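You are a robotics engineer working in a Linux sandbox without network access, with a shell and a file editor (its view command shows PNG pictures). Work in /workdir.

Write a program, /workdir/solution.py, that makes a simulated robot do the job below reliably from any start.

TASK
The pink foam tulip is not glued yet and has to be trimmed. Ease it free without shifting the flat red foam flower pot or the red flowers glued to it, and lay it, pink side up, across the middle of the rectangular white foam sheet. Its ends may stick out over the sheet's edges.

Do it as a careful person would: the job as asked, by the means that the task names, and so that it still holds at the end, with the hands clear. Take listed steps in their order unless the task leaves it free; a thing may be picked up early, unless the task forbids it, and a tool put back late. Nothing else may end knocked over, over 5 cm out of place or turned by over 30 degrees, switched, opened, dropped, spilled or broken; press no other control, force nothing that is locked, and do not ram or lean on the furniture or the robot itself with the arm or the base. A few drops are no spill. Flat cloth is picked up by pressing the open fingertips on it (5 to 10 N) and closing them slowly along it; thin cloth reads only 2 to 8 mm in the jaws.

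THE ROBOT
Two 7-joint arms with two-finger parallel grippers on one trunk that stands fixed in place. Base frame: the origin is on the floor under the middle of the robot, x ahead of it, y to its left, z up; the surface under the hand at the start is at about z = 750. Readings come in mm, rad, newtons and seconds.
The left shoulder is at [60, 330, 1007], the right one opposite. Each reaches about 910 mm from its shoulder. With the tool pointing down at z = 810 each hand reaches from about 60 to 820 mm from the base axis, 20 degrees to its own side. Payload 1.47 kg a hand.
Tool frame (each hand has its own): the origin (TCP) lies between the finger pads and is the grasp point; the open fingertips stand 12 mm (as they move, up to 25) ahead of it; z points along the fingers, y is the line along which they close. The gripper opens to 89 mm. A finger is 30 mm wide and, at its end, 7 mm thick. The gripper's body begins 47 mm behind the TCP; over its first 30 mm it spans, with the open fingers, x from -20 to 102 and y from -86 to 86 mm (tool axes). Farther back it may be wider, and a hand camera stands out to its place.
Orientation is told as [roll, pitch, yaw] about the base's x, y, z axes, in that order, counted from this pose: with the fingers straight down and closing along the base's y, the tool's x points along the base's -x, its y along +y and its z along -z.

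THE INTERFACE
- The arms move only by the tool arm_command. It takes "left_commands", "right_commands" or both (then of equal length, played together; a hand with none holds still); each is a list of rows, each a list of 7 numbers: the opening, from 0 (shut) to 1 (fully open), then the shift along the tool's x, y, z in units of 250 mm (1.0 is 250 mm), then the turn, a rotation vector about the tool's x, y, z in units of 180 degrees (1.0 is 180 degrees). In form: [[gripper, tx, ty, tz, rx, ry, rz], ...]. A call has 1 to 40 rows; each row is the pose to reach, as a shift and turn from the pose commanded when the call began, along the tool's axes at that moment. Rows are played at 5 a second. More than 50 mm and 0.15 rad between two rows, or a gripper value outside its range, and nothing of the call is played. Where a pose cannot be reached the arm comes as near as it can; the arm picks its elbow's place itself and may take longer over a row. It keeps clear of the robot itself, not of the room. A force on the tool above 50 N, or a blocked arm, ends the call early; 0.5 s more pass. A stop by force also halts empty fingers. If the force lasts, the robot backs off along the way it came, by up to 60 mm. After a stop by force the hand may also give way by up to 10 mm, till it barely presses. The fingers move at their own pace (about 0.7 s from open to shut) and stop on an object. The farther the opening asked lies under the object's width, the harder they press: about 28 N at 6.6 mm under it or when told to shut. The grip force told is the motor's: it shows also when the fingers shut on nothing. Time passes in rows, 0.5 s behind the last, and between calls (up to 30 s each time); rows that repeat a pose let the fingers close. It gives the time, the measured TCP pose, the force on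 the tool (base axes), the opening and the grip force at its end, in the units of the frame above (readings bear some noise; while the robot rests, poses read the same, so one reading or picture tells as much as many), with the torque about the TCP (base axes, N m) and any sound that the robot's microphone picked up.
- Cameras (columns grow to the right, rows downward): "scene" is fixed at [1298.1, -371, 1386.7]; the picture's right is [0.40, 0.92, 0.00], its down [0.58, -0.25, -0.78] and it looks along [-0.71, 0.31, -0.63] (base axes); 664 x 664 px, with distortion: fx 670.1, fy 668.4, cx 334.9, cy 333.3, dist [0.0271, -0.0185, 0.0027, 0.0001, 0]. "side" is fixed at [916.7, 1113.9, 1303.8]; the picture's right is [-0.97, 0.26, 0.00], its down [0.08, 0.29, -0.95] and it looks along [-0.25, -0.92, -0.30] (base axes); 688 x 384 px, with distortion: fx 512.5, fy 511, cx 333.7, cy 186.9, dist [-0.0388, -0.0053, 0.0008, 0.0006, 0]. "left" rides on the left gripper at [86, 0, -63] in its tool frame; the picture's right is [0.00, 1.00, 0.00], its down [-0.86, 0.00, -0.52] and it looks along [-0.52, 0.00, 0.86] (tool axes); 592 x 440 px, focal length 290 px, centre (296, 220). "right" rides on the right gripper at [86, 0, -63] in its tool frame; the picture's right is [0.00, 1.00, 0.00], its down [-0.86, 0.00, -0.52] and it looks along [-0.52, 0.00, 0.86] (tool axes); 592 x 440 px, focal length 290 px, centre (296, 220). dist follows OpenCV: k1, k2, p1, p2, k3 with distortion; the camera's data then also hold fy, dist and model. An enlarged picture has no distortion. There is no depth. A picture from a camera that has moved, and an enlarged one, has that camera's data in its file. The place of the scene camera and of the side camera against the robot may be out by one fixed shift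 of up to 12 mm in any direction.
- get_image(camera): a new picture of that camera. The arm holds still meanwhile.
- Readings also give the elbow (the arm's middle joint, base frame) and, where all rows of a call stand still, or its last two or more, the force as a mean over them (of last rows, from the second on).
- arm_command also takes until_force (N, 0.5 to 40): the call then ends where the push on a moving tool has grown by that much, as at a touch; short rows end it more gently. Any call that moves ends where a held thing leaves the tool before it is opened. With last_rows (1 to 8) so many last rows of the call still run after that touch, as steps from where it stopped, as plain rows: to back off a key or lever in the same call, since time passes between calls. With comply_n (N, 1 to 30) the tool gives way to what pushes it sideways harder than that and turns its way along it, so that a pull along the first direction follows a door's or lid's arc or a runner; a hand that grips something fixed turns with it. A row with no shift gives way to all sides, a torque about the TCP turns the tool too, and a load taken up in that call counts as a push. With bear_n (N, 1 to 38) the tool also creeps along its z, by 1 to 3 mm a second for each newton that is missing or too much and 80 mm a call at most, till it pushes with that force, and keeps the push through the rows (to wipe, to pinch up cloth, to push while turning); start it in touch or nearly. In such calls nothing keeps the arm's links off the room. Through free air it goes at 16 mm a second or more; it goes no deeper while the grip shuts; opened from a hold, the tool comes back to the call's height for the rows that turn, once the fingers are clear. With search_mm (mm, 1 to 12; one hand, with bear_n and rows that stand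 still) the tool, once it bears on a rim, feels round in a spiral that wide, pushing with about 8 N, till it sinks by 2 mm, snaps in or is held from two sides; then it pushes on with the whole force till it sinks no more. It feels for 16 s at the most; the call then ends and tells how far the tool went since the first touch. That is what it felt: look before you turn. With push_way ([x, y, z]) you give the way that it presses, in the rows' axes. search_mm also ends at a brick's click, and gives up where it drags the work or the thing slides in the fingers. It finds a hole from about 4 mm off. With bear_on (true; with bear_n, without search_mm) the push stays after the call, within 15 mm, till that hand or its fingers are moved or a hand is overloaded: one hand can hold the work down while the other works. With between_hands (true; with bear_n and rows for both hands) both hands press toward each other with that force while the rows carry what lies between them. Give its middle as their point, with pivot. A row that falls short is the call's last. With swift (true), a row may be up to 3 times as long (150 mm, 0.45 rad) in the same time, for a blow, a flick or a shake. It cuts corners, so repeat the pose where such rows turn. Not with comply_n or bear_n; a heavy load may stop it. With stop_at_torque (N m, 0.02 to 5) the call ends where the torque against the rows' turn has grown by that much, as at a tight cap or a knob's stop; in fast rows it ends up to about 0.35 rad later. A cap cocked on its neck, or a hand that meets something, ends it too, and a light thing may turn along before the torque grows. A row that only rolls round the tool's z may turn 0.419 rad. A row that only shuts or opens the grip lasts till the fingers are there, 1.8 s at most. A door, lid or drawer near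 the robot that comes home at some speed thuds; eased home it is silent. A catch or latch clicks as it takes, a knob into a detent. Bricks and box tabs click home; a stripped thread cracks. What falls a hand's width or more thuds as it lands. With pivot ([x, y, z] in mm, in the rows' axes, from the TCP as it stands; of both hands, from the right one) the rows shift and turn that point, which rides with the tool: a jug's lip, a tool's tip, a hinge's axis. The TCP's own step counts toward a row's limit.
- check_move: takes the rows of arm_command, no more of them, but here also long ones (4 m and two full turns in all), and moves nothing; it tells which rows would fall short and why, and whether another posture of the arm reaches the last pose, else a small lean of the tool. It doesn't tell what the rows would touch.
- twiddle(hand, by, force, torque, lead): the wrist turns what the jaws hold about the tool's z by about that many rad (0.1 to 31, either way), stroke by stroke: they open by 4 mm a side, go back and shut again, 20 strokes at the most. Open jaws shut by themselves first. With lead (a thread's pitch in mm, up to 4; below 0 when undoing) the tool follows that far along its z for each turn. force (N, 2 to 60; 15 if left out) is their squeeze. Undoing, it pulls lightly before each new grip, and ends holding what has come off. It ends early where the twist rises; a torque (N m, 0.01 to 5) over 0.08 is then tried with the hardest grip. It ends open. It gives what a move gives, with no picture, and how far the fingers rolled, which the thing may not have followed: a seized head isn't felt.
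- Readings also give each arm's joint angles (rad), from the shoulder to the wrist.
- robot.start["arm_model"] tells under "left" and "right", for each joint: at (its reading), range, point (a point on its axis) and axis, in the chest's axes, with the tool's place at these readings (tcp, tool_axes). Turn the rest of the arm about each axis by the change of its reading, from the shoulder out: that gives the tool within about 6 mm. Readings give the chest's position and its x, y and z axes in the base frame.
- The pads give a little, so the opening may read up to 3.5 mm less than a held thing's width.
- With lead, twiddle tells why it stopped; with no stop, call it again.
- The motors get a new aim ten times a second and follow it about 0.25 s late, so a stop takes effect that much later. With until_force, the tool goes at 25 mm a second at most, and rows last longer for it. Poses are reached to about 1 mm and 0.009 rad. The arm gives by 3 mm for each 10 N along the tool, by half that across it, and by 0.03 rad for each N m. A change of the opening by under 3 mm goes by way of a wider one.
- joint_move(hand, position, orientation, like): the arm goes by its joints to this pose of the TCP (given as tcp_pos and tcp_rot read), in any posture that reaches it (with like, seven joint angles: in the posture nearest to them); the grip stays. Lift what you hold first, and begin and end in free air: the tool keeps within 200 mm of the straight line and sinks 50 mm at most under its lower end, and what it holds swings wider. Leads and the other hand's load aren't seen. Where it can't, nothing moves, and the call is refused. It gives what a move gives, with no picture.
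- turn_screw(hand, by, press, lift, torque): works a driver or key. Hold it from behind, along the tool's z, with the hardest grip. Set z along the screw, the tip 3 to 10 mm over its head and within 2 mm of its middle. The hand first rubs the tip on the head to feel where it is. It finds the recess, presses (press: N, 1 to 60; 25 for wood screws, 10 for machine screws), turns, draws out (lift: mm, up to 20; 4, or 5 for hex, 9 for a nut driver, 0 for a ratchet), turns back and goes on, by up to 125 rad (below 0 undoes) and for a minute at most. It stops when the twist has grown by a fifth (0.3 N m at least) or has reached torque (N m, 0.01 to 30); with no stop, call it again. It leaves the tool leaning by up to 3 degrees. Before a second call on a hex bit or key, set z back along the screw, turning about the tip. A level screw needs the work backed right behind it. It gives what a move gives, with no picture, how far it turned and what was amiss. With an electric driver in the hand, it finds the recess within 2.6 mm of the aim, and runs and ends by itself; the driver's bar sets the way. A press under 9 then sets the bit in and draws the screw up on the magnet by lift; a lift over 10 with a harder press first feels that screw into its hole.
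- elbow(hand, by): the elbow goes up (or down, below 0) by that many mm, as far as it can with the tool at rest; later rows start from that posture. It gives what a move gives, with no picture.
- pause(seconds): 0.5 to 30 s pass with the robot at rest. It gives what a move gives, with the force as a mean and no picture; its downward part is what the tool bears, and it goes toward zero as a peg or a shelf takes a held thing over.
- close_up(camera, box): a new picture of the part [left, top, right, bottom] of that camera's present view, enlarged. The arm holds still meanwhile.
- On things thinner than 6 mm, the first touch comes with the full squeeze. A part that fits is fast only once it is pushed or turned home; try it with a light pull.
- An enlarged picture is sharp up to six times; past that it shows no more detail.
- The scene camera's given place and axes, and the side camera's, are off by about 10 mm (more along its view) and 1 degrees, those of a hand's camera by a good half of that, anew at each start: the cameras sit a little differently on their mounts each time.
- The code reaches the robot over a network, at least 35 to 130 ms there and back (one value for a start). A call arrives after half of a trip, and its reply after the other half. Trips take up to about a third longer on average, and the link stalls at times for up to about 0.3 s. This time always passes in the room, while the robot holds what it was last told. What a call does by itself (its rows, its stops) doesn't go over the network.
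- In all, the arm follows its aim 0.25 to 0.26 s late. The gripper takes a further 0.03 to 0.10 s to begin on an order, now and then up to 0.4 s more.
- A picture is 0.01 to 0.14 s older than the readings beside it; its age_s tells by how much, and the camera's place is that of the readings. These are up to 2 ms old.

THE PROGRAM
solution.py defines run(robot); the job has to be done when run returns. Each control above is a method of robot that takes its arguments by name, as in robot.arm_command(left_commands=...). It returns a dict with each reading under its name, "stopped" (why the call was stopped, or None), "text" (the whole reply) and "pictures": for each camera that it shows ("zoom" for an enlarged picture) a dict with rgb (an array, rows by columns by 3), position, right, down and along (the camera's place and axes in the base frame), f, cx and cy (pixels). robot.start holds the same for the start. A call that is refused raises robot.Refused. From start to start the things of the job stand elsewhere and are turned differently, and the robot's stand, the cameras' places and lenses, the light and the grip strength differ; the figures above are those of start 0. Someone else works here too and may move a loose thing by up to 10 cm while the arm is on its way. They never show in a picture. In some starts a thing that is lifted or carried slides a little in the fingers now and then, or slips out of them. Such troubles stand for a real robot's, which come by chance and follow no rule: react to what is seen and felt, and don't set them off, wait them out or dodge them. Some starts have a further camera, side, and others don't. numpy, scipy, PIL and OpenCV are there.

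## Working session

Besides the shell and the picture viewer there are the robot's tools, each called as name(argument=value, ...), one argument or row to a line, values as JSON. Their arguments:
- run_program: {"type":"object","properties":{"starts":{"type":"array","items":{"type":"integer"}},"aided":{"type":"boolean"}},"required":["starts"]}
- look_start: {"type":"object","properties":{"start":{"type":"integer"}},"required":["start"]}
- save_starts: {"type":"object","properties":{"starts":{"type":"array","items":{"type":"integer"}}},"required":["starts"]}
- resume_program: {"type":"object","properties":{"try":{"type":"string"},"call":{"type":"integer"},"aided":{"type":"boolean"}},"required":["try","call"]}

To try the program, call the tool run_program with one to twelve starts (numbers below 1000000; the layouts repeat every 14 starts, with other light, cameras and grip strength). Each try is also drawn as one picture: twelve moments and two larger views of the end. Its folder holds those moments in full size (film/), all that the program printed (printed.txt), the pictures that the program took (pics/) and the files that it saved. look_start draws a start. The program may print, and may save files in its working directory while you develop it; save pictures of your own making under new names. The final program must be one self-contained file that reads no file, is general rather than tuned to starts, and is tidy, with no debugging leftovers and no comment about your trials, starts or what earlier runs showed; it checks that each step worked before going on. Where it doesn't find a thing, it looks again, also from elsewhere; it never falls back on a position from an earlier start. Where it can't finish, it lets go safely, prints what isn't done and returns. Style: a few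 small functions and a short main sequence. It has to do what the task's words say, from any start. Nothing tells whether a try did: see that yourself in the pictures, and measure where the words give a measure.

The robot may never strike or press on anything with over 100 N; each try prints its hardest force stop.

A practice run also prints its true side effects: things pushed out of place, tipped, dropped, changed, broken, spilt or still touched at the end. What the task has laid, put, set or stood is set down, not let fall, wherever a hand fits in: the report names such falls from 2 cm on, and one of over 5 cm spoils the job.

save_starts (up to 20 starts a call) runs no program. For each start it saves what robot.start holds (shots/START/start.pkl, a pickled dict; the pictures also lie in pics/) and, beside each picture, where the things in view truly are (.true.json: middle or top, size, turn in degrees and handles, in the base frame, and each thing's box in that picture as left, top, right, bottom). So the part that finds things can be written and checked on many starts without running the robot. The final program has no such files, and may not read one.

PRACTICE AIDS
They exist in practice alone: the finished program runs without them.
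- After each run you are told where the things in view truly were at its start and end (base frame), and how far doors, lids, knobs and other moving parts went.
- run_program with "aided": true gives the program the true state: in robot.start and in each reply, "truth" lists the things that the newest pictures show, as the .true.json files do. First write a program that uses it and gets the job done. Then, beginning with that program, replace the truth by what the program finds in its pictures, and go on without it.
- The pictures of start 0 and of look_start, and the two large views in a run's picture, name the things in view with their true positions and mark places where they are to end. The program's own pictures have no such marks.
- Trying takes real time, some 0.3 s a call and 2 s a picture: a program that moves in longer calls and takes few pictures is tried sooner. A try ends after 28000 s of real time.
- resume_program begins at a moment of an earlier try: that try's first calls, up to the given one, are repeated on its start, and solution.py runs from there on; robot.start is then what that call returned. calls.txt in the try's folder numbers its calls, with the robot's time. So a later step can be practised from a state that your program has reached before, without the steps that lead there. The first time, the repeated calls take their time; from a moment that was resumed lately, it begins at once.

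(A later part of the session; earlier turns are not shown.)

```bash
cd /workdir && ls runs | tail -20 && cat dev/wrap.py && cat dev/summ.py
```

```text
017_start21
017_start22
017_start23
017_start24
017_start25
017_start26
017_start27
017_start28
017_start29
017_start30
017_start31
017_start32
018_start12
018_start19
018_start2
018_start25
018_start3
018_start33
018_start34
018_start35


# ---- practice-only logging ----
_run = run
def run(robot):
    import sys, builtins
    LOG = open('log.txt', 'w')
    def log(*a): print(*a, file=LOG, flush=True)
    def tr(r):
        o = ''
        for n in ('foam tulip', 'foam flower pot', 'small foam sheet'):
            t = next((t for t in r.get('truth') or [] if t['name'] == n), None)
            if t: o += f" |{n[-3:]} {' '.join(str(int(v)) for v in t['centre'])} y{t['yaw']:.0f} t{t['tilt']}"
        return o
    class W:
        start = robot.start; Refused = robot.Refused; n = 0
        def __getattr__(s, name):
            def call(**kw):
                f = sys._getframe(1); st = []
                while f and f.f_code.co_name != 'run': st.append(f.f_code.co_name); f = f.f_back
                W.n += 1
                r = getattr(robot, name)(**kw)
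                if name in ('arm_command', 'joint_move'):
                    h = kw.get('hand') or ('left' if 'left_commands' in kw else 'right')
                    log(W.n, f"{r['time_s']:.0f}s", '>'.join(st[::-1][:2]), 'JM' if name == 'joint_move' else '', h[0].upper(), *r[h+'_tcp_pos'], '/', *r[h+'_tcp_rot'], 'w', r[h+'_grip_width'], r[h+'_grasp_force'], 'Fz', r[h+'_wrist_force'][2], *(['E', *[int(v) for v in r[h+'_elbow']], 'j7', r[h+'_joint angles'][6]] if name == 'joint_move' else []), tr(r), ('STOP ' + r['stopped'][:90]) if r['stopped'] else '', *[l[:200] for l in r['text'].splitlines() if 'out of reach' in l])
                elif name == 'check_move' and 'short' in r['text']: log(W.n, 'check', r['text'][:200])
                return r
            return call
    def logged(name):
        f = globals()[name]
        def g(*a, **k):
            r = f(*a, **k)
            def fmt(v):
                if isinstance(v, (tuple, list)): return ' '.join(fmt(x) for x in v)
                if isinstance(v, dict): return ''
                return str(np.round(v, 2)) if v is not None else 'None'
            log('   =', name, fmt(r)); return r
        globals()[name] = g
    for n in ('find_head', 'find_sheet', 'find_pot', 'measure_head', 'feel_top', 'check_laid', 'feel_slope', 'held_offset'):
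        if n in globals(): logged(n)
    globals()['print'] = lambda *a, **k: (builtins.print(*a, **k), None if k else builtins.print('PRINT', *a, file=LOG, flush=True))
    _run(W())
import sys,re,glob,numpy as np
for d in sorted(glob.glob(f'runs/{sys.argv[1]}_start*'),key=lambda d:int(d.split('start')[1])):
    L=open(d+'/log.txt').read()
    g=lambda n:np.array([[float(x) for x in m] for m in re.findall(r'\|'+n+r' (\S+) (\S+) (\S+) y(\S+) t(\S+)',L)])
    T,P,S=g('lip'),g('pot'),g('eet')
    o=d.split('_')[1]
    if len(T) and len(P) and len(S):
        o+=f' end-sheet {(T[-1,:3]-S[-1,:3]).astype(int)} tilt {T[-1,4]:.0f} maxtilt {T[:,4].max():.0f} pot {(P[-1,:4]-P[0,:4]).astype(int)} sheet {(S[-1,[0,1,3]]-S[0,[0,1,3]]).astype(int)}'
        m=re.search(r'measure_head \[(.*?)\]',L)
        if m: o+=f' headerr {np.round(np.array(m.group(1).split(),float)-T[0,:3]-[-131,4,7]).astype(int)}'
    print(o,'JM',L.count(' JM '),[l[6:90] for l in L.splitlines() if l.startswith('PRINT')] if 'Setback' in L or 'Done' not in L else re.search(r'up, (\d+ mm)',L).group(1))
```

```bash
cd /workdir && for s in 2 12 19; do echo == $s; grep -nE "bring_over|centre_over|PRINT|set_down" runs/018_start$s/log.txt | cut -c1-260 | grep -v JM | head -50; done
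```

```text
== 2
50:55 72s bring_over>jaws  R 553.8 -134.2 834.8 / -0.002 -0.031 3.035 w 62.7 8.8 Fz -0.4  |lip 681 -137 814 y90 t2 |pot 961 -183 801 y90 t0 |eet 329 223 756 y171 t0 
51:56 74s bring_over>carry  R 552.9 -134.1 855.7 / 0.001 0.199 3.031 w 62.7 8.5 Fz 0.3  |lip 682 -138 865 y90 t12 |pot 961 -183 801 y90 t0 |eet 329 223 756 y171 t0 
52:57 78s bring_over>carry  R 248.3 -134.8 855.3 / 0.001 0.199 3.031 w 62.7 8.8 Fz 0.5  |lip 378 -139 857 y90 t9 |pot 961 -183 801 y90 t0 |eet 329 223 756 y171 t0 
53:58 80s bring_over>carry  R 255.6 -175.1 856.4 / 0.002 0.204 -2.735 w 62.7 8.6 Fz -0.7  |lip 371 -115 859 y120 t9 |pot 961 -183 801 y90 t0 |eet 329 223 756 y171 t0 
54:59 81s bring_over>carry  R 280.3 -204.9 855.8 / -0.003 0.202 -2.222 w 62.7 8.7 Fz 0.3  |lip 351 -96 858 y149 t9 |pot 961 -183 801 y90 t0 |eet 329 223 756 y171 t0 
55:60 83s bring_over>carry  R 316.7 -222.2 855.8 / -0.007 0.192 -1.716 w 62.7 8.7 Fz 0.1  |lip 326 -91 846 y178 t4 |pot 961 -183 801 y90 t0 |eet 329 223 756 y171 t0 
56:61 87s centre_over>carry  R 309.9 91.7 851.1 / 0.005 0.201 -1.707 w 62.7 8.7 Fz 0.7  |lip 318 223 834 y178 t1 |pot 961 -183 801 y90 t0 |eet 329 223 756 y171 t0 
57:63 89s centre_over>view_sheet  L 328.2 374.7 1017.2 / 0.004 0.717 1.569 w 88.9 0.1 Fz -0.5  |lip 318 223 835 y179 t1 |pot 961 -183 801 y90 t0 |eet 329 223 756 y171 t0 
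59:65 92s centre_over>carry  R 308.4 93.4 797.0 / 0.001 0.002 -1.709 w 59.0 0.2 Fz 0.6  |lip 318 219 769 y178 t0 |pot 961 -183 801 y90 t0 |eet 329 223 756 y171 t0 STOP stopped in row 10 (right hand): the held thing left the tool; the commanded pose is now th
60:PRINT Setback: the tulip slipped out of the fingers.
61:66 94s set_down>jaws  R 308.4 93.4 797.0 / 0.001 0.002 -1.709 w 82.0 0.0 Fz -0.1  |lip 318 219 769 y178 t0 |pot 961 -183 801 y90 t0 |eet 329 223 756 y171 t0 
62:67 96s set_down>move  R 308.4 91.9 979.0 / 0.001 0.004 -1.709 w 82.0 0.1 Fz 0.7  |lip 318 219 769 y178 t0 |pot 961 -183 801 y90 t0 |eet 329 223 756 y171 t0 
63:68 98s set_down>jaws  R 308.1 92.1 979.0 / 0.001 0.004 -1.709 w 88.8 0.1 Fz -0.1  |lip 318 219 769 y178 t0 |pot 961 -183 801 y90 t0 |eet 329 223 756 y171 t0 
87:97 134s bring_over>jaws  R 309.8 90.9 785.6 / 0.002 0.002 -1.723 w 62.7 9.0 Fz 0.3  |lip 318 219 769 y178 t0 |pot 961 -183 801 y90 t0 |eet 329 223 756 y171 t0 
88:98 137s bring_over>carry  R 310.2 91.4 850.3 / 0.001 0.199 -1.721 w 62.7 8.9 Fz -0.7  |lip 318 221 859 y178 t11 |pot 961 -183 801 y90 t0 |eet 329 223 756 y171 t0 
89:99 138s bring_over>carry  R 316.7 90.3 850.0 / 0.001 0.199 -1.721 w 62.7 9.1 Fz -0.3  |lip 324 220 859 y178 t11 |pot 961 -183 801 y90 t0 |eet 329 223 756 y171 t0 
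90:100 140s bring_over>carry  R 317.5 91.3 850.5 / 0.002 0.199 -1.704 w 62.7 8.7 Fz 0.4  |lip 323 221 859 y179 t11 |pot 961 -183 801 y90 t0 |eet 329 223 756 y171 t0 
91:101 141s centre_over>carry  R 309.8 93.8 850.5 / 0.002 0.199 -1.711 w 58.3 0.1 Fz -0.4  |lip 321 236 771 y178 t1 |pot 961 -183 801 y90 t0 |eet 329 223 756 y171 t0 
92:PRINT Setback: the tulip slipped out of the fingers.
93:102 142s set_down>jaws  R 309.8 93.8 850.5 / 0.002 0.199 -1.711 w 81.8 0.0 Fz -0.1  |lip 321 236 769 y178 t0 |pot 961 -183 801 y90 t0 |eet 329 223 756 y171 t0 
94:103 144s set_down>move  R 309.0 91.6 980.0 / 0.002 0.199 -1.712 w 81.8 0.1 Fz -0.8  |lip 321 236 769 y178 t0 |pot 961 -183 801 y90 t0 |eet 329 223 756 y171 t0 
95:104 146s set_down>jaws  R 308.5 91.8 979.1 / 0.002 0.199 -1.711 w 88.4 0.0 Fz -0.1  |lip 321 236 769 y178 t0 |pot 961 -183 801 y90 t0 |eet 329 223 756 y171 t0 
119:133 181s bring_over>jaws  R 313.1 107.2 785.6 / 0.0 0.0 -1.723 w 63.1 8.5 Fz 0.3  |lip 321 236 769 y178 t0 |pot 961 -183 801 y90 t0 |eet 329 223 756 y171 t0 
120:134 184s bring_over>carry  R 313.0 107.4 849.2 / -0.002 0.196 -1.724 w 63.1 8.5 Fz 0.2  |lip 322 237 858 y178 t11 |pot 961 -183 801 y90 t0 |eet 329 223 756 y171 t0 
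121:135 185s bring_over>carry  R 317.1 106.9 849.6 / 0.002 0.204 -1.725 w 63.1 9.6 Fz 0.5  |lip 326 236 859 y178 t12 |pot 961 -183 801 y90 t0 |eet 329 223 756 y171 t0 
122:136 186s bring_over>carry  R 317.1 107.5 849.5 / -0.002 0.195 -1.707 w 63.1 8.8 Fz -0.3  |lip 324 237 858 y179 t11 |pot 961 -183 801 y90 t0 |eet 329 223 756 y171 t0 
123:137 188s centre_over>carry  R 308.8 91.8 849.5 / 0.001 0.205 -1.716 w 59.1 0.0 Fz 0.3  |lip 325 243 769 y179 t0 |pot 961 -183 801 y90 t0 |eet 329 223 756 y171 t0 STOP stopped in row 3 (right hand): the held thing left the tool; the commanded pose is now th
124:PRINT Setback: the tulip slipped out of the fingers.
125:138 190s set_down>jaws  R 308.8 91.8 849.5 / 0.001 0.205 -1.716 w 82.6 0.0 Fz -0.4  |lip 325 243 769 y179 t0 |pot 961 -183 801 y90 t0 |eet 329 223 756 y171 t0 
126:139 192s set_down>move  R 308.8 92.2 978.8 / 0.001 0.205 -1.714 w 82.6 0.1 Fz -0.3  |lip 325 243 769 y179 t0 |pot 961 -183 801 y90 t0 |eet 329 223 756 y171 t0 
127:140 193s set_down>jaws  R 309.0 91.7 978.5 / 0.001 0.205 -1.714 w 88.7 0.1 Fz -0.1  |lip 325 243 769 y179 t0 |pot 961 -183 801 y90 t0 |eet 329 223 756 y171 t0 
151:169 228s bring_over>jaws  R 319.2 113.5 786.6 / 0.0 0.0 -1.723 w 62.7 8.6 Fz -0.3  |lip 325 243 769 y179 t0 |pot 961 -183 801 y90 t0 |eet 329 223 756 y171 t0 
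152:170 231s bring_over>carry  R 318.7 114.9 849.8 / 0.007 0.195 -1.714 w 62.7 8.9 Fz 0.1  |lip 324 246 857 y179 t11 |pot 961 -183 801 y90 t0 |eet 329 223 756 y171 t0 
153:171 232s bring_over>carry  R 317.1 114.6 849.5 / -0.002 0.197 -1.715 w 62.7 9.0 Fz -0.4  |lip 323 245 858 y179 t11 |pot 961 -183 801 y90 t0 |eet 329 223 756 y171 t0 
154:172 233s bring_over>carry  R 316.4 115.0 850.7 / -0.002 0.197 -1.715 w 62.7 8.4 Fz 0.4  |lip 322 246 859 y179 t11 |pot 961 -183 801 y90 t0 |eet 329 223 756 y171 t0 
155:173 235s centre_over>carry  R 310.2 91.7 848.6 / 0.0 0.204 -1.705 w 62.7 8.8 Fz 0.5  |lip 314 222 858 y180 t12 |pot 961 -183 801 y90 t0 |eet 329 223 756 y171 t0 
156:175 236s centre_over>view_sheet  L 327.1 372.9 1017.5 / 0.0 0.714 1.57 w 88.9 0.1 Fz -1.0  |lip 315 223 858 y180 t12 |pot 961 -183 801 y90 t0 |eet 329 223 756 y171 t0 
158:177 239s centre_over>carry  R 311.7 93.2 798.1 / 0.003 0.005 -1.716 w 62.7 9.0 Fz -0.9  |lip 317 223 781 y180 t0 |pot 961 -183 801 y90 t0 |eet 329 223 756 y171 t0 
159:178 242s set_down>move  R 310.9 93.4 785.0 / 0.003 0.005 -1.716 w 62.7 8.8 Fz 2.0  |lip 316 223 779 y179 t5 |pot 961 -183 801 y90 t0 |eet 329 223 756 y171 t0 
160:179 243s set_down>jaws  R 311.0 93.2 784.1 / 0.003 0.005 -1.716 w 66.6 0.1 Fz 0.2  |lip 317 224 769 y180 t0 |pot 961 -183 801 y90 t0 |eet 329 223 756 y171 t0 
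161:180 244s set_down>jaws  R 311.0 93.2 784.2 / 0.003 0.005 -1.716 w 81.4 0.1 Fz 0.6  |lip 317 224 769 y180 t0 |pot 961 -183 801 y90 t0 |eet 329 223 756 y171 t0 
162:181 247s set_down>move  R 310.2 92.6 979.4 / 0.003 0.005 -1.716 w 81.4 0.1 Fz 0.4  |lip 317 224 769 y180 t0 |pot 961 -183 801 y90 t0 |eet 329 223 756 y171 t0 
163:182 248s set_down>jaws  R 310.2 92.8 979.4 / 0.003 0.005 -1.716 w 88.8 0.1 Fz 0.1  |lip 317 224 769 y180 t0 |pot 961 -183 801 y90 t0 |eet 329 223 756 y171 t0 
169:PRINT Done: the tulip lies pink side up, 6 mm from the sheet's middle.
== 12
50:55 73s bring_over>jaws  R 604.2 -84.5 835.1 / 0.002 -0.037 3.043 w 60.0 2.2 Fz 0.6  |lip 729 -84 807 y92 t0 |pot 1011 -134 801 y90 t0 |eet 372 4 756 y-167 t0 STOP stopped in row 1 (right hand): the held thing left the tool; the commanded pose is now the
51:56 75s bring_over>carry  R 605.0 -84.6 854.6 / 0.004 0.201 3.045 w 58.5 0.1 Fz -0.1  |lip 733 -87 807 y93 t0 |pot 1011 -134 801 y90 t0 |eet 372 4 756 y-167 t0 
52:PRINT Setback: the tulip slipped out of the fingers.
53:57 77s set_down>jaws  R 605.0 -84.6 854.6 / 0.004 0.201 3.045 w 81.5 0.0 Fz -0.2  |lip 733 -87 807 y93 t0 |pot 1011 -134 801 y90 t0 |eet 372 4 756 y-167 t0 
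54:58 79s set_down>move  R 604.6 -85.1 981.1 / 0.004 0.201 3.047 w 81.5 0.1 Fz -0.2  |lip 733 -87 807 y93 t0 |pot 1011 -134 801 y90 t0 |eet 372 4 756 y-167 t0 
55:59 80s set_down>jaws  R 605.0 -85.7 981.1 / 0.004 0.201 3.045 w 88.6 0.1 Fz 0.6  |lip 733 -87 807 y93 t0 |pot 1011 -134 801 y90 t0 |eet 372 4 756 y-167 t0 
84:93 120s bring_over>jaws  R 602.5 -89.6 827.6 / 0.0 -0.012 3.051 w 62.4 13.5 Fz -0.3  |lip 731 -87 810 y93 t0 |pot 1011 -134 801 y90 t0 |eet 372 4 756 y-167 t0 
85:94 122s bring_over>carry  R 603.3 -90.4 849.4 / 0.0 0.202 3.058 w 62.4 13.3 Fz -0.1  |lip 732 -87 860 y93 t12 |pot 1011 -134 801 y90 t0 |eet 372 4 756 y-167 t0 
86:95 126s bring_over>carry  R 301.9 -90.5 850.2 / 0.0 0.202 3.058 w 62.4 13.8 Fz 0.9  |lip 431 -87 861 y93 t12 |pot 1011 -134 801 y90 t0 |eet 372 4 756 y-167 t0 
87:96 128s bring_over>carry  R 313.3 -138.6 848.4 / 0.0 0.197 -2.602 w 62.4 13.6 Fz 0.6  |lip 416 -57 850 y130 t8 |pot 1011 -134 801 y90 t0 |eet 372 4 756 y-167 t0 
88:97 130s bring_over>carry  R 354.2 -170.3 850.7 / -0.005 0.203 -1.96 w 62.4 13.8 Fz 0.3  |lip 387 -44 853 y167 t9 |pot 1011 -134 801 y90 t0 |eet 372 4 756 y-167 t0 
89:98 132s bring_over>carry  R 400.8 -176.0 849.7 / 0.002 0.199 -1.332 w 62.4 13.4 Fz 0.1  |lip 354 -54 852 y-157 t9 |pot 1011 -134 801 y90 t0 |eet 372 4 756 y-167 t0 
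90:99 133s centre_over>carry  R 413.3 -123.5 850.2 / 0.002 0.199 -1.325 w 62.4 13.3 Fz 0.9  |lip 365 -3 852 y-157 t8 |pot 1011 -134 801 y90 t0 |eet 372 4 756 y-167 t0 
91:101 136s centre_over>view_sheet  L 381.3 156.9 1019.9 / 0.005 0.714 1.573 w 88.5 0.0 Fz 1.4  |lip 365 -3 852 y-157 t9 |pot 1011 -134 801 y90 t0 |eet 372 4 756 y-167 t0 
93:103 138s centre_over>carry  R 406.4 -119.6 849.2 / 0.002 0.199 -1.325 w 62.4 14.0 Fz 0.6  |lip 358 1 851 y-157 t8 |pot 1011 -134 801 y90 t0 |eet 372 4 756 y-167 t0 
94:105 140s centre_over>view_sheet  L 375.7 159.7 1016.5 / -0.005 0.722 1.569 w 88.5 0.1 Fz 0.3  |lip 359 2 851 y-157 t9 |pot 1011 -134 801 y90 t0 |eet 372 4 756 y-167 t0 
96:107 142s centre_over>carry  R 407.9 -118.7 797.9 / 0.002 0.004 -1.325 w 62.4 13.5 Fz -0.1  |lip 360 0 775 y-157 t3 |pot 1011 -134 801 y90 t0 |eet 372 4 756 y-167 t0 
97:108 145s set_down>move  R 407.0 -118.4 785.7 / -0.003 -0.002 -1.325 w 62.4 14.4 Fz 1.3  |lip 360 1 769 y-157 t0 |pot 1011 -134 801 y90 t0 |eet 372 4 756 y-167 t0 STOP stopped in row 9 (right hand): the force on the tool changed by as much as was asked; the 
98:109 147s set_down>jaws  R 407.1 -118.4 785.7 / -0.003 -0.002 -1.325 w 66.0 0.0 Fz 0.0  |lip 360 1 769 y-157 t0 |pot 1011 -134 801 y90 t0 |eet 372 4 756 y-167 t0 
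99:110 148s set_down>jaws  R 407.1 -118.4 785.7 / -0.003 -0.002 -1.325 w 82.0 0.1 Fz 0.4  |lip 360 1 769 y-157 t0 |pot 1011 -134 801 y90 t0 |eet 372 4 756 y-167 t0 
100:111 151s set_down>move  R 407.8 -120.2 979.5 / -0.003 -0.002 -1.325 w 82.0 0.1 Fz 0.1  |lip 360 1 769 y-157 t0 |pot 1011 -134 801 y90 t0 |eet 372 4 756 y-167 t0 
101:112 152s set_down>jaws  R 407.8 -120.2 979.4 / -0.003 -0.002 -1.325 w 88.7 0.1 Fz 0.6  |lip 360 1 769 y-157 t0 |pot 1011 -134 801 y90 t0 |eet 372 4 756 y-167 t0 
107:PRINT Done: the tulip lies pink side up, 5 mm from the sheet's middle.
== 19
49:54 69s bring_over>jaws  R 554.6 -81.8 834.7 / -0.002 -0.028 3.042 w 62.8 11.9 Fz -0.3  |lip 681 -85 814 y90 t2 |pot 961 -134 801 y90 t0 |eet 364 189 756 y1 t0 
50:55 70s bring_over>carry  R 554.0 -82.3 855.8 / 0.002 0.196 3.04 w 62.8 11.8 Fz 0.5  |lip 683 -85 855 y91 t8 |pot 961 -134 801 y90 t0 |eet 364 189 756 y1 t0 
51:56 74s bring_over>carry  R 286.0 -81.6 854.5 / 0.007 0.204 3.042 w 62.8 12.0 Fz -0.1  |lip 415 -85 850 y90 t7 |pot 961 -134 801 y90 t0 |eet 364 189 756 y1 t0 
52:57 76s bring_over>carry  R 292.8 -125.7 856.2 / -0.005 0.203 -2.679 w 62.8 11.4 Fz -0.5  |lip 404 -59 847 y123 t5 |pot 961 -134 801 y90 t0 |eet 364 189 756 y1 t0 
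53:58 77s bring_over>carry  R 324.7 -160.2 856.0 / 0.0 0.194 -2.105 w 62.8 11.6 Fz -0.4  |lip 382 -44 845 y156 t4 |pot 961 -134 801 y90 t0 |eet 364 189 756 y1 t0 
54:59 79s bring_over>carry  R 366.7 -169.1 855.8 / 0.0 0.204 -1.533 w 62.8 11.5 Fz -0.1  |lip 352 -40 846 y-171 t5 |pot 961 -134 801 y90 t0 |eet 364 189 756 y1 t0 
55:60 82s centre_over>carry  R 370.3 62.0 849.3 / 0.002 0.201 -1.534 w 62.4 0.1 Fz -0.4  |lip 357 198 775 y-172 t3 |pot 961 -134 801 y90 t0 |eet 364 189 756 y1 t0 
56:PRINT Setback: the tulip slipped out of the fingers.
57:61 83s set_down>jaws  R 369.7 62.2 849.3 / 0.0 0.199 -1.532 w 82.1 0.0 Fz 0.2  |lip 356 198 769 y-172 t0 |pot 961 -134 801 y90 t0 |eet 364 189 756 y1 t0 
58:62 85s set_down>move  R 369.9 60.7 980.6 / 0.0 0.199 -1.532 w 82.1 0.2 Fz 0.0  |lip 356 198 769 y-172 t0 |pot 961 -134 801 y90 t0 |eet 364 189 756 y1 t0 
59:63 87s set_down>jaws  R 369.8 60.8 980.5 / 0.0 0.199 -1.532 w 88.8 0.0 Fz -0.3  |lip 356 198 769 y-172 t0 |pot 961 -134 801 y90 t0 |eet 364 189 756 y1 t0 
83:92 122s bring_over>jaws  R 369.2 70.0 784.4 / 0.0 0.0 -1.552 w 62.7 11.5 Fz -0.3  |lip 356 198 769 y-172 t0 |pot 961 -134 801 y90 t0 |eet 364 189 756 y1 t0 
84:93 125s bring_over>carry  R 369.1 70.4 849.2 / -0.003 0.194 -1.56 w 62.7 11.4 Fz -0.8  |lip 357 203 830 y-173 t1 |pot 961 -134 801 y90 t0 |eet 364 189 756 y1 t0 
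85:94 127s bring_over>carry  R 365.9 70.2 849.3 / 0.002 0.199 -1.55 w 62.7 12.0 Fz 0.3  |lip 352 202 831 y-172 t0 |pot 961 -134 801 y90 t0 |eet 364 189 756 y1 t0 
86:95 128s bring_over>carry  R 367.4 69.9 849.3 / 0.002 0.199 -1.541 w 62.7 11.8 Fz -0.6  |lip 353 202 831 y-172 t0 |pot 961 -134 801 y90 t0 |eet 364 189 756 y1 t0 
87:96 129s centre_over>carry  R 370.5 62.7 849.7 / -0.002 0.203 -1.536 w 62.7 12.1 Fz 0.0  |lip 355 195 832 y-171 t0 |pot 961 -134 801 y90 t0 |eet 364 189 756 y1 t0 
88:98 131s centre_over>view_sheet  L 364.6 345.8 1019.4 / 0.005 0.717 1.576 w 88.6 0.0 Fz -0.3  |lip 355 195 832 y-171 t0 |pot 961 -134 801 y90 t0 |eet 364 189 756 y1 t0 
90:100 133s centre_over>carry  R 368.7 53.0 850.7 / -0.002 0.202 -1.569 w 62.7 12.0 Fz 0.9  |lip 357 185 833 y-173 t0 |pot 961 -134 801 y90 t0 |eet 364 189 756 y1 t0 
91:102 134s centre_over>view_sheet  L 369.1 336.8 1017.1 / 0.005 0.717 1.578 w 88.6 0.1 Fz -0.3  |lip 357 186 832 y-173 t0 |pot 961 -134 801 y90 t0 |eet 364 189 756 y1 t0 
93:104 137s centre_over>carry  R 369.7 52.5 796.6 / 0.0 0.0 -1.569 w 62.7 12.1 Fz -0.4  |lip 358 181 775 y-173 t2 |pot 961 -134 801 y90 t0 |eet 364 188 756 y1 t0 
94:105 139s set_down>move  R 368.8 52.4 784.6 / 0.0 0.0 -1.569 w 62.7 12.4 Fz 0.6  |lip 358 181 769 y-173 t0 |pot 961 -134 801 y90 t0 |eet 364 188 756 y1 t0 
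95:106 140s set_down>jaws  R 368.7 52.4 785.0 / 0.0 0.0 -1.569 w 65.9 0.2 Fz 0.5  |lip 358 181 769 y-173 t0 |pot 961 -134 801 y90 t0 |eet 364 188 756 y1 t0 
96:107 142s set_down>jaws  R 368.7 52.4 785.0 / 0.0 0.0 -1.569 w 82.2 0.1 Fz 0.0  |lip 358 181 769 y-173 t0 |pot 961 -134 801 y90 t0 |eet 364 188 756 y1 t0 
97:108 144s set_down>move  R 367.6 53.5 980.4 / 0.0 0.002 -1.569 w 82.2 0.2 Fz -0.4  |lip 358 181 769 y-173 t0 |pot 961 -134 801 y90 t0 |eet 364 188 756 y1 t0 
98:109 146s set_down>jaws  R 367.7 53.5 980.3 / 0.0 0.0 -1.569 w 88.9 0.0 Fz 0.4  |lip 358 181 769 y-173 t0 |pot 961 -134 801 y90 t0 |eet 364 188 756 y1 t0 
104:PRINT Done: the tulip lies pink side up, 5 mm from the sheet's middle.
```

```bash
cd /workdir && ls runs | grep -E "start(2|12|19)$"; for d in $(ls runs | grep -E "start(2|12|19)$"); do echo $d $(grep -h -E "Setback|Done|Not done" runs/$d/printed.txt | cut -c1-60 | tr '\n' '|'); done
```

```text
005_start12
007_start12
007_start2
008_start12
009_start19
011_start2
015_start2
016_start2
018_start12
018_start19
018_start2
005_start12
007_start12
007_start2
008_start12 Done: the tulip lies pink side up, 10 mm from the sheet's mi|
009_start19 Setback: the tulip slipped out of the fingers.|Done: the tulip lies pink side up, 9 mm from the sheet's mid|
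011_start2 Setback: test drop.|Setback: the tulip's pink side does not show on the sheet.|Setback: the tulip's pink side does not show on the sheet.|Setback: the tulip is not under the hand.|Done: the tulip lies pink side up, 18 mm from the sheet's mi|
015_start2 Setback: test drop.|Setback: the tulip slipped out of the fingers.|Setback: the tulip is not where it was seen.|Setback: the tulip is not where it was seen.|Setback: the tulip is not where it was seen.|Setback: the tulip is not where it was seen.|Not done: the tulip does not lie across the middle of the sh|
016_start2 Setback: the tulip slipped out of the fingers.|Done: the tulip lies pink side up, 6 mm from the sheet's mid|
018_start12 Setback: the tulip slipped out of the fingers.|Done: the tulip lies pink side up, 5 mm from the sheet's mid|
018_start19 Setback: the tulip slipped out of the fingers.|Done: the tulip lies pink side up, 5 mm from the sheet's mid|
018_start2 Setback: the tulip slipped out of the fingers.|Setback: the tulip slipped out of the fingers.|Setback: the tulip slipped out of the fingers.|Done: the tulip lies pink side up, 6 mm from the sheet's mid|
```

```bash
cd /workdir && cp dev/main.py solution.py && python -m py_compile solution.py && grep -nE "open\(|truth|import" solution.py
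```

```text
7:import cv2
8:import numpy as np
9:from scipy.spatial.transform import Rotation
```

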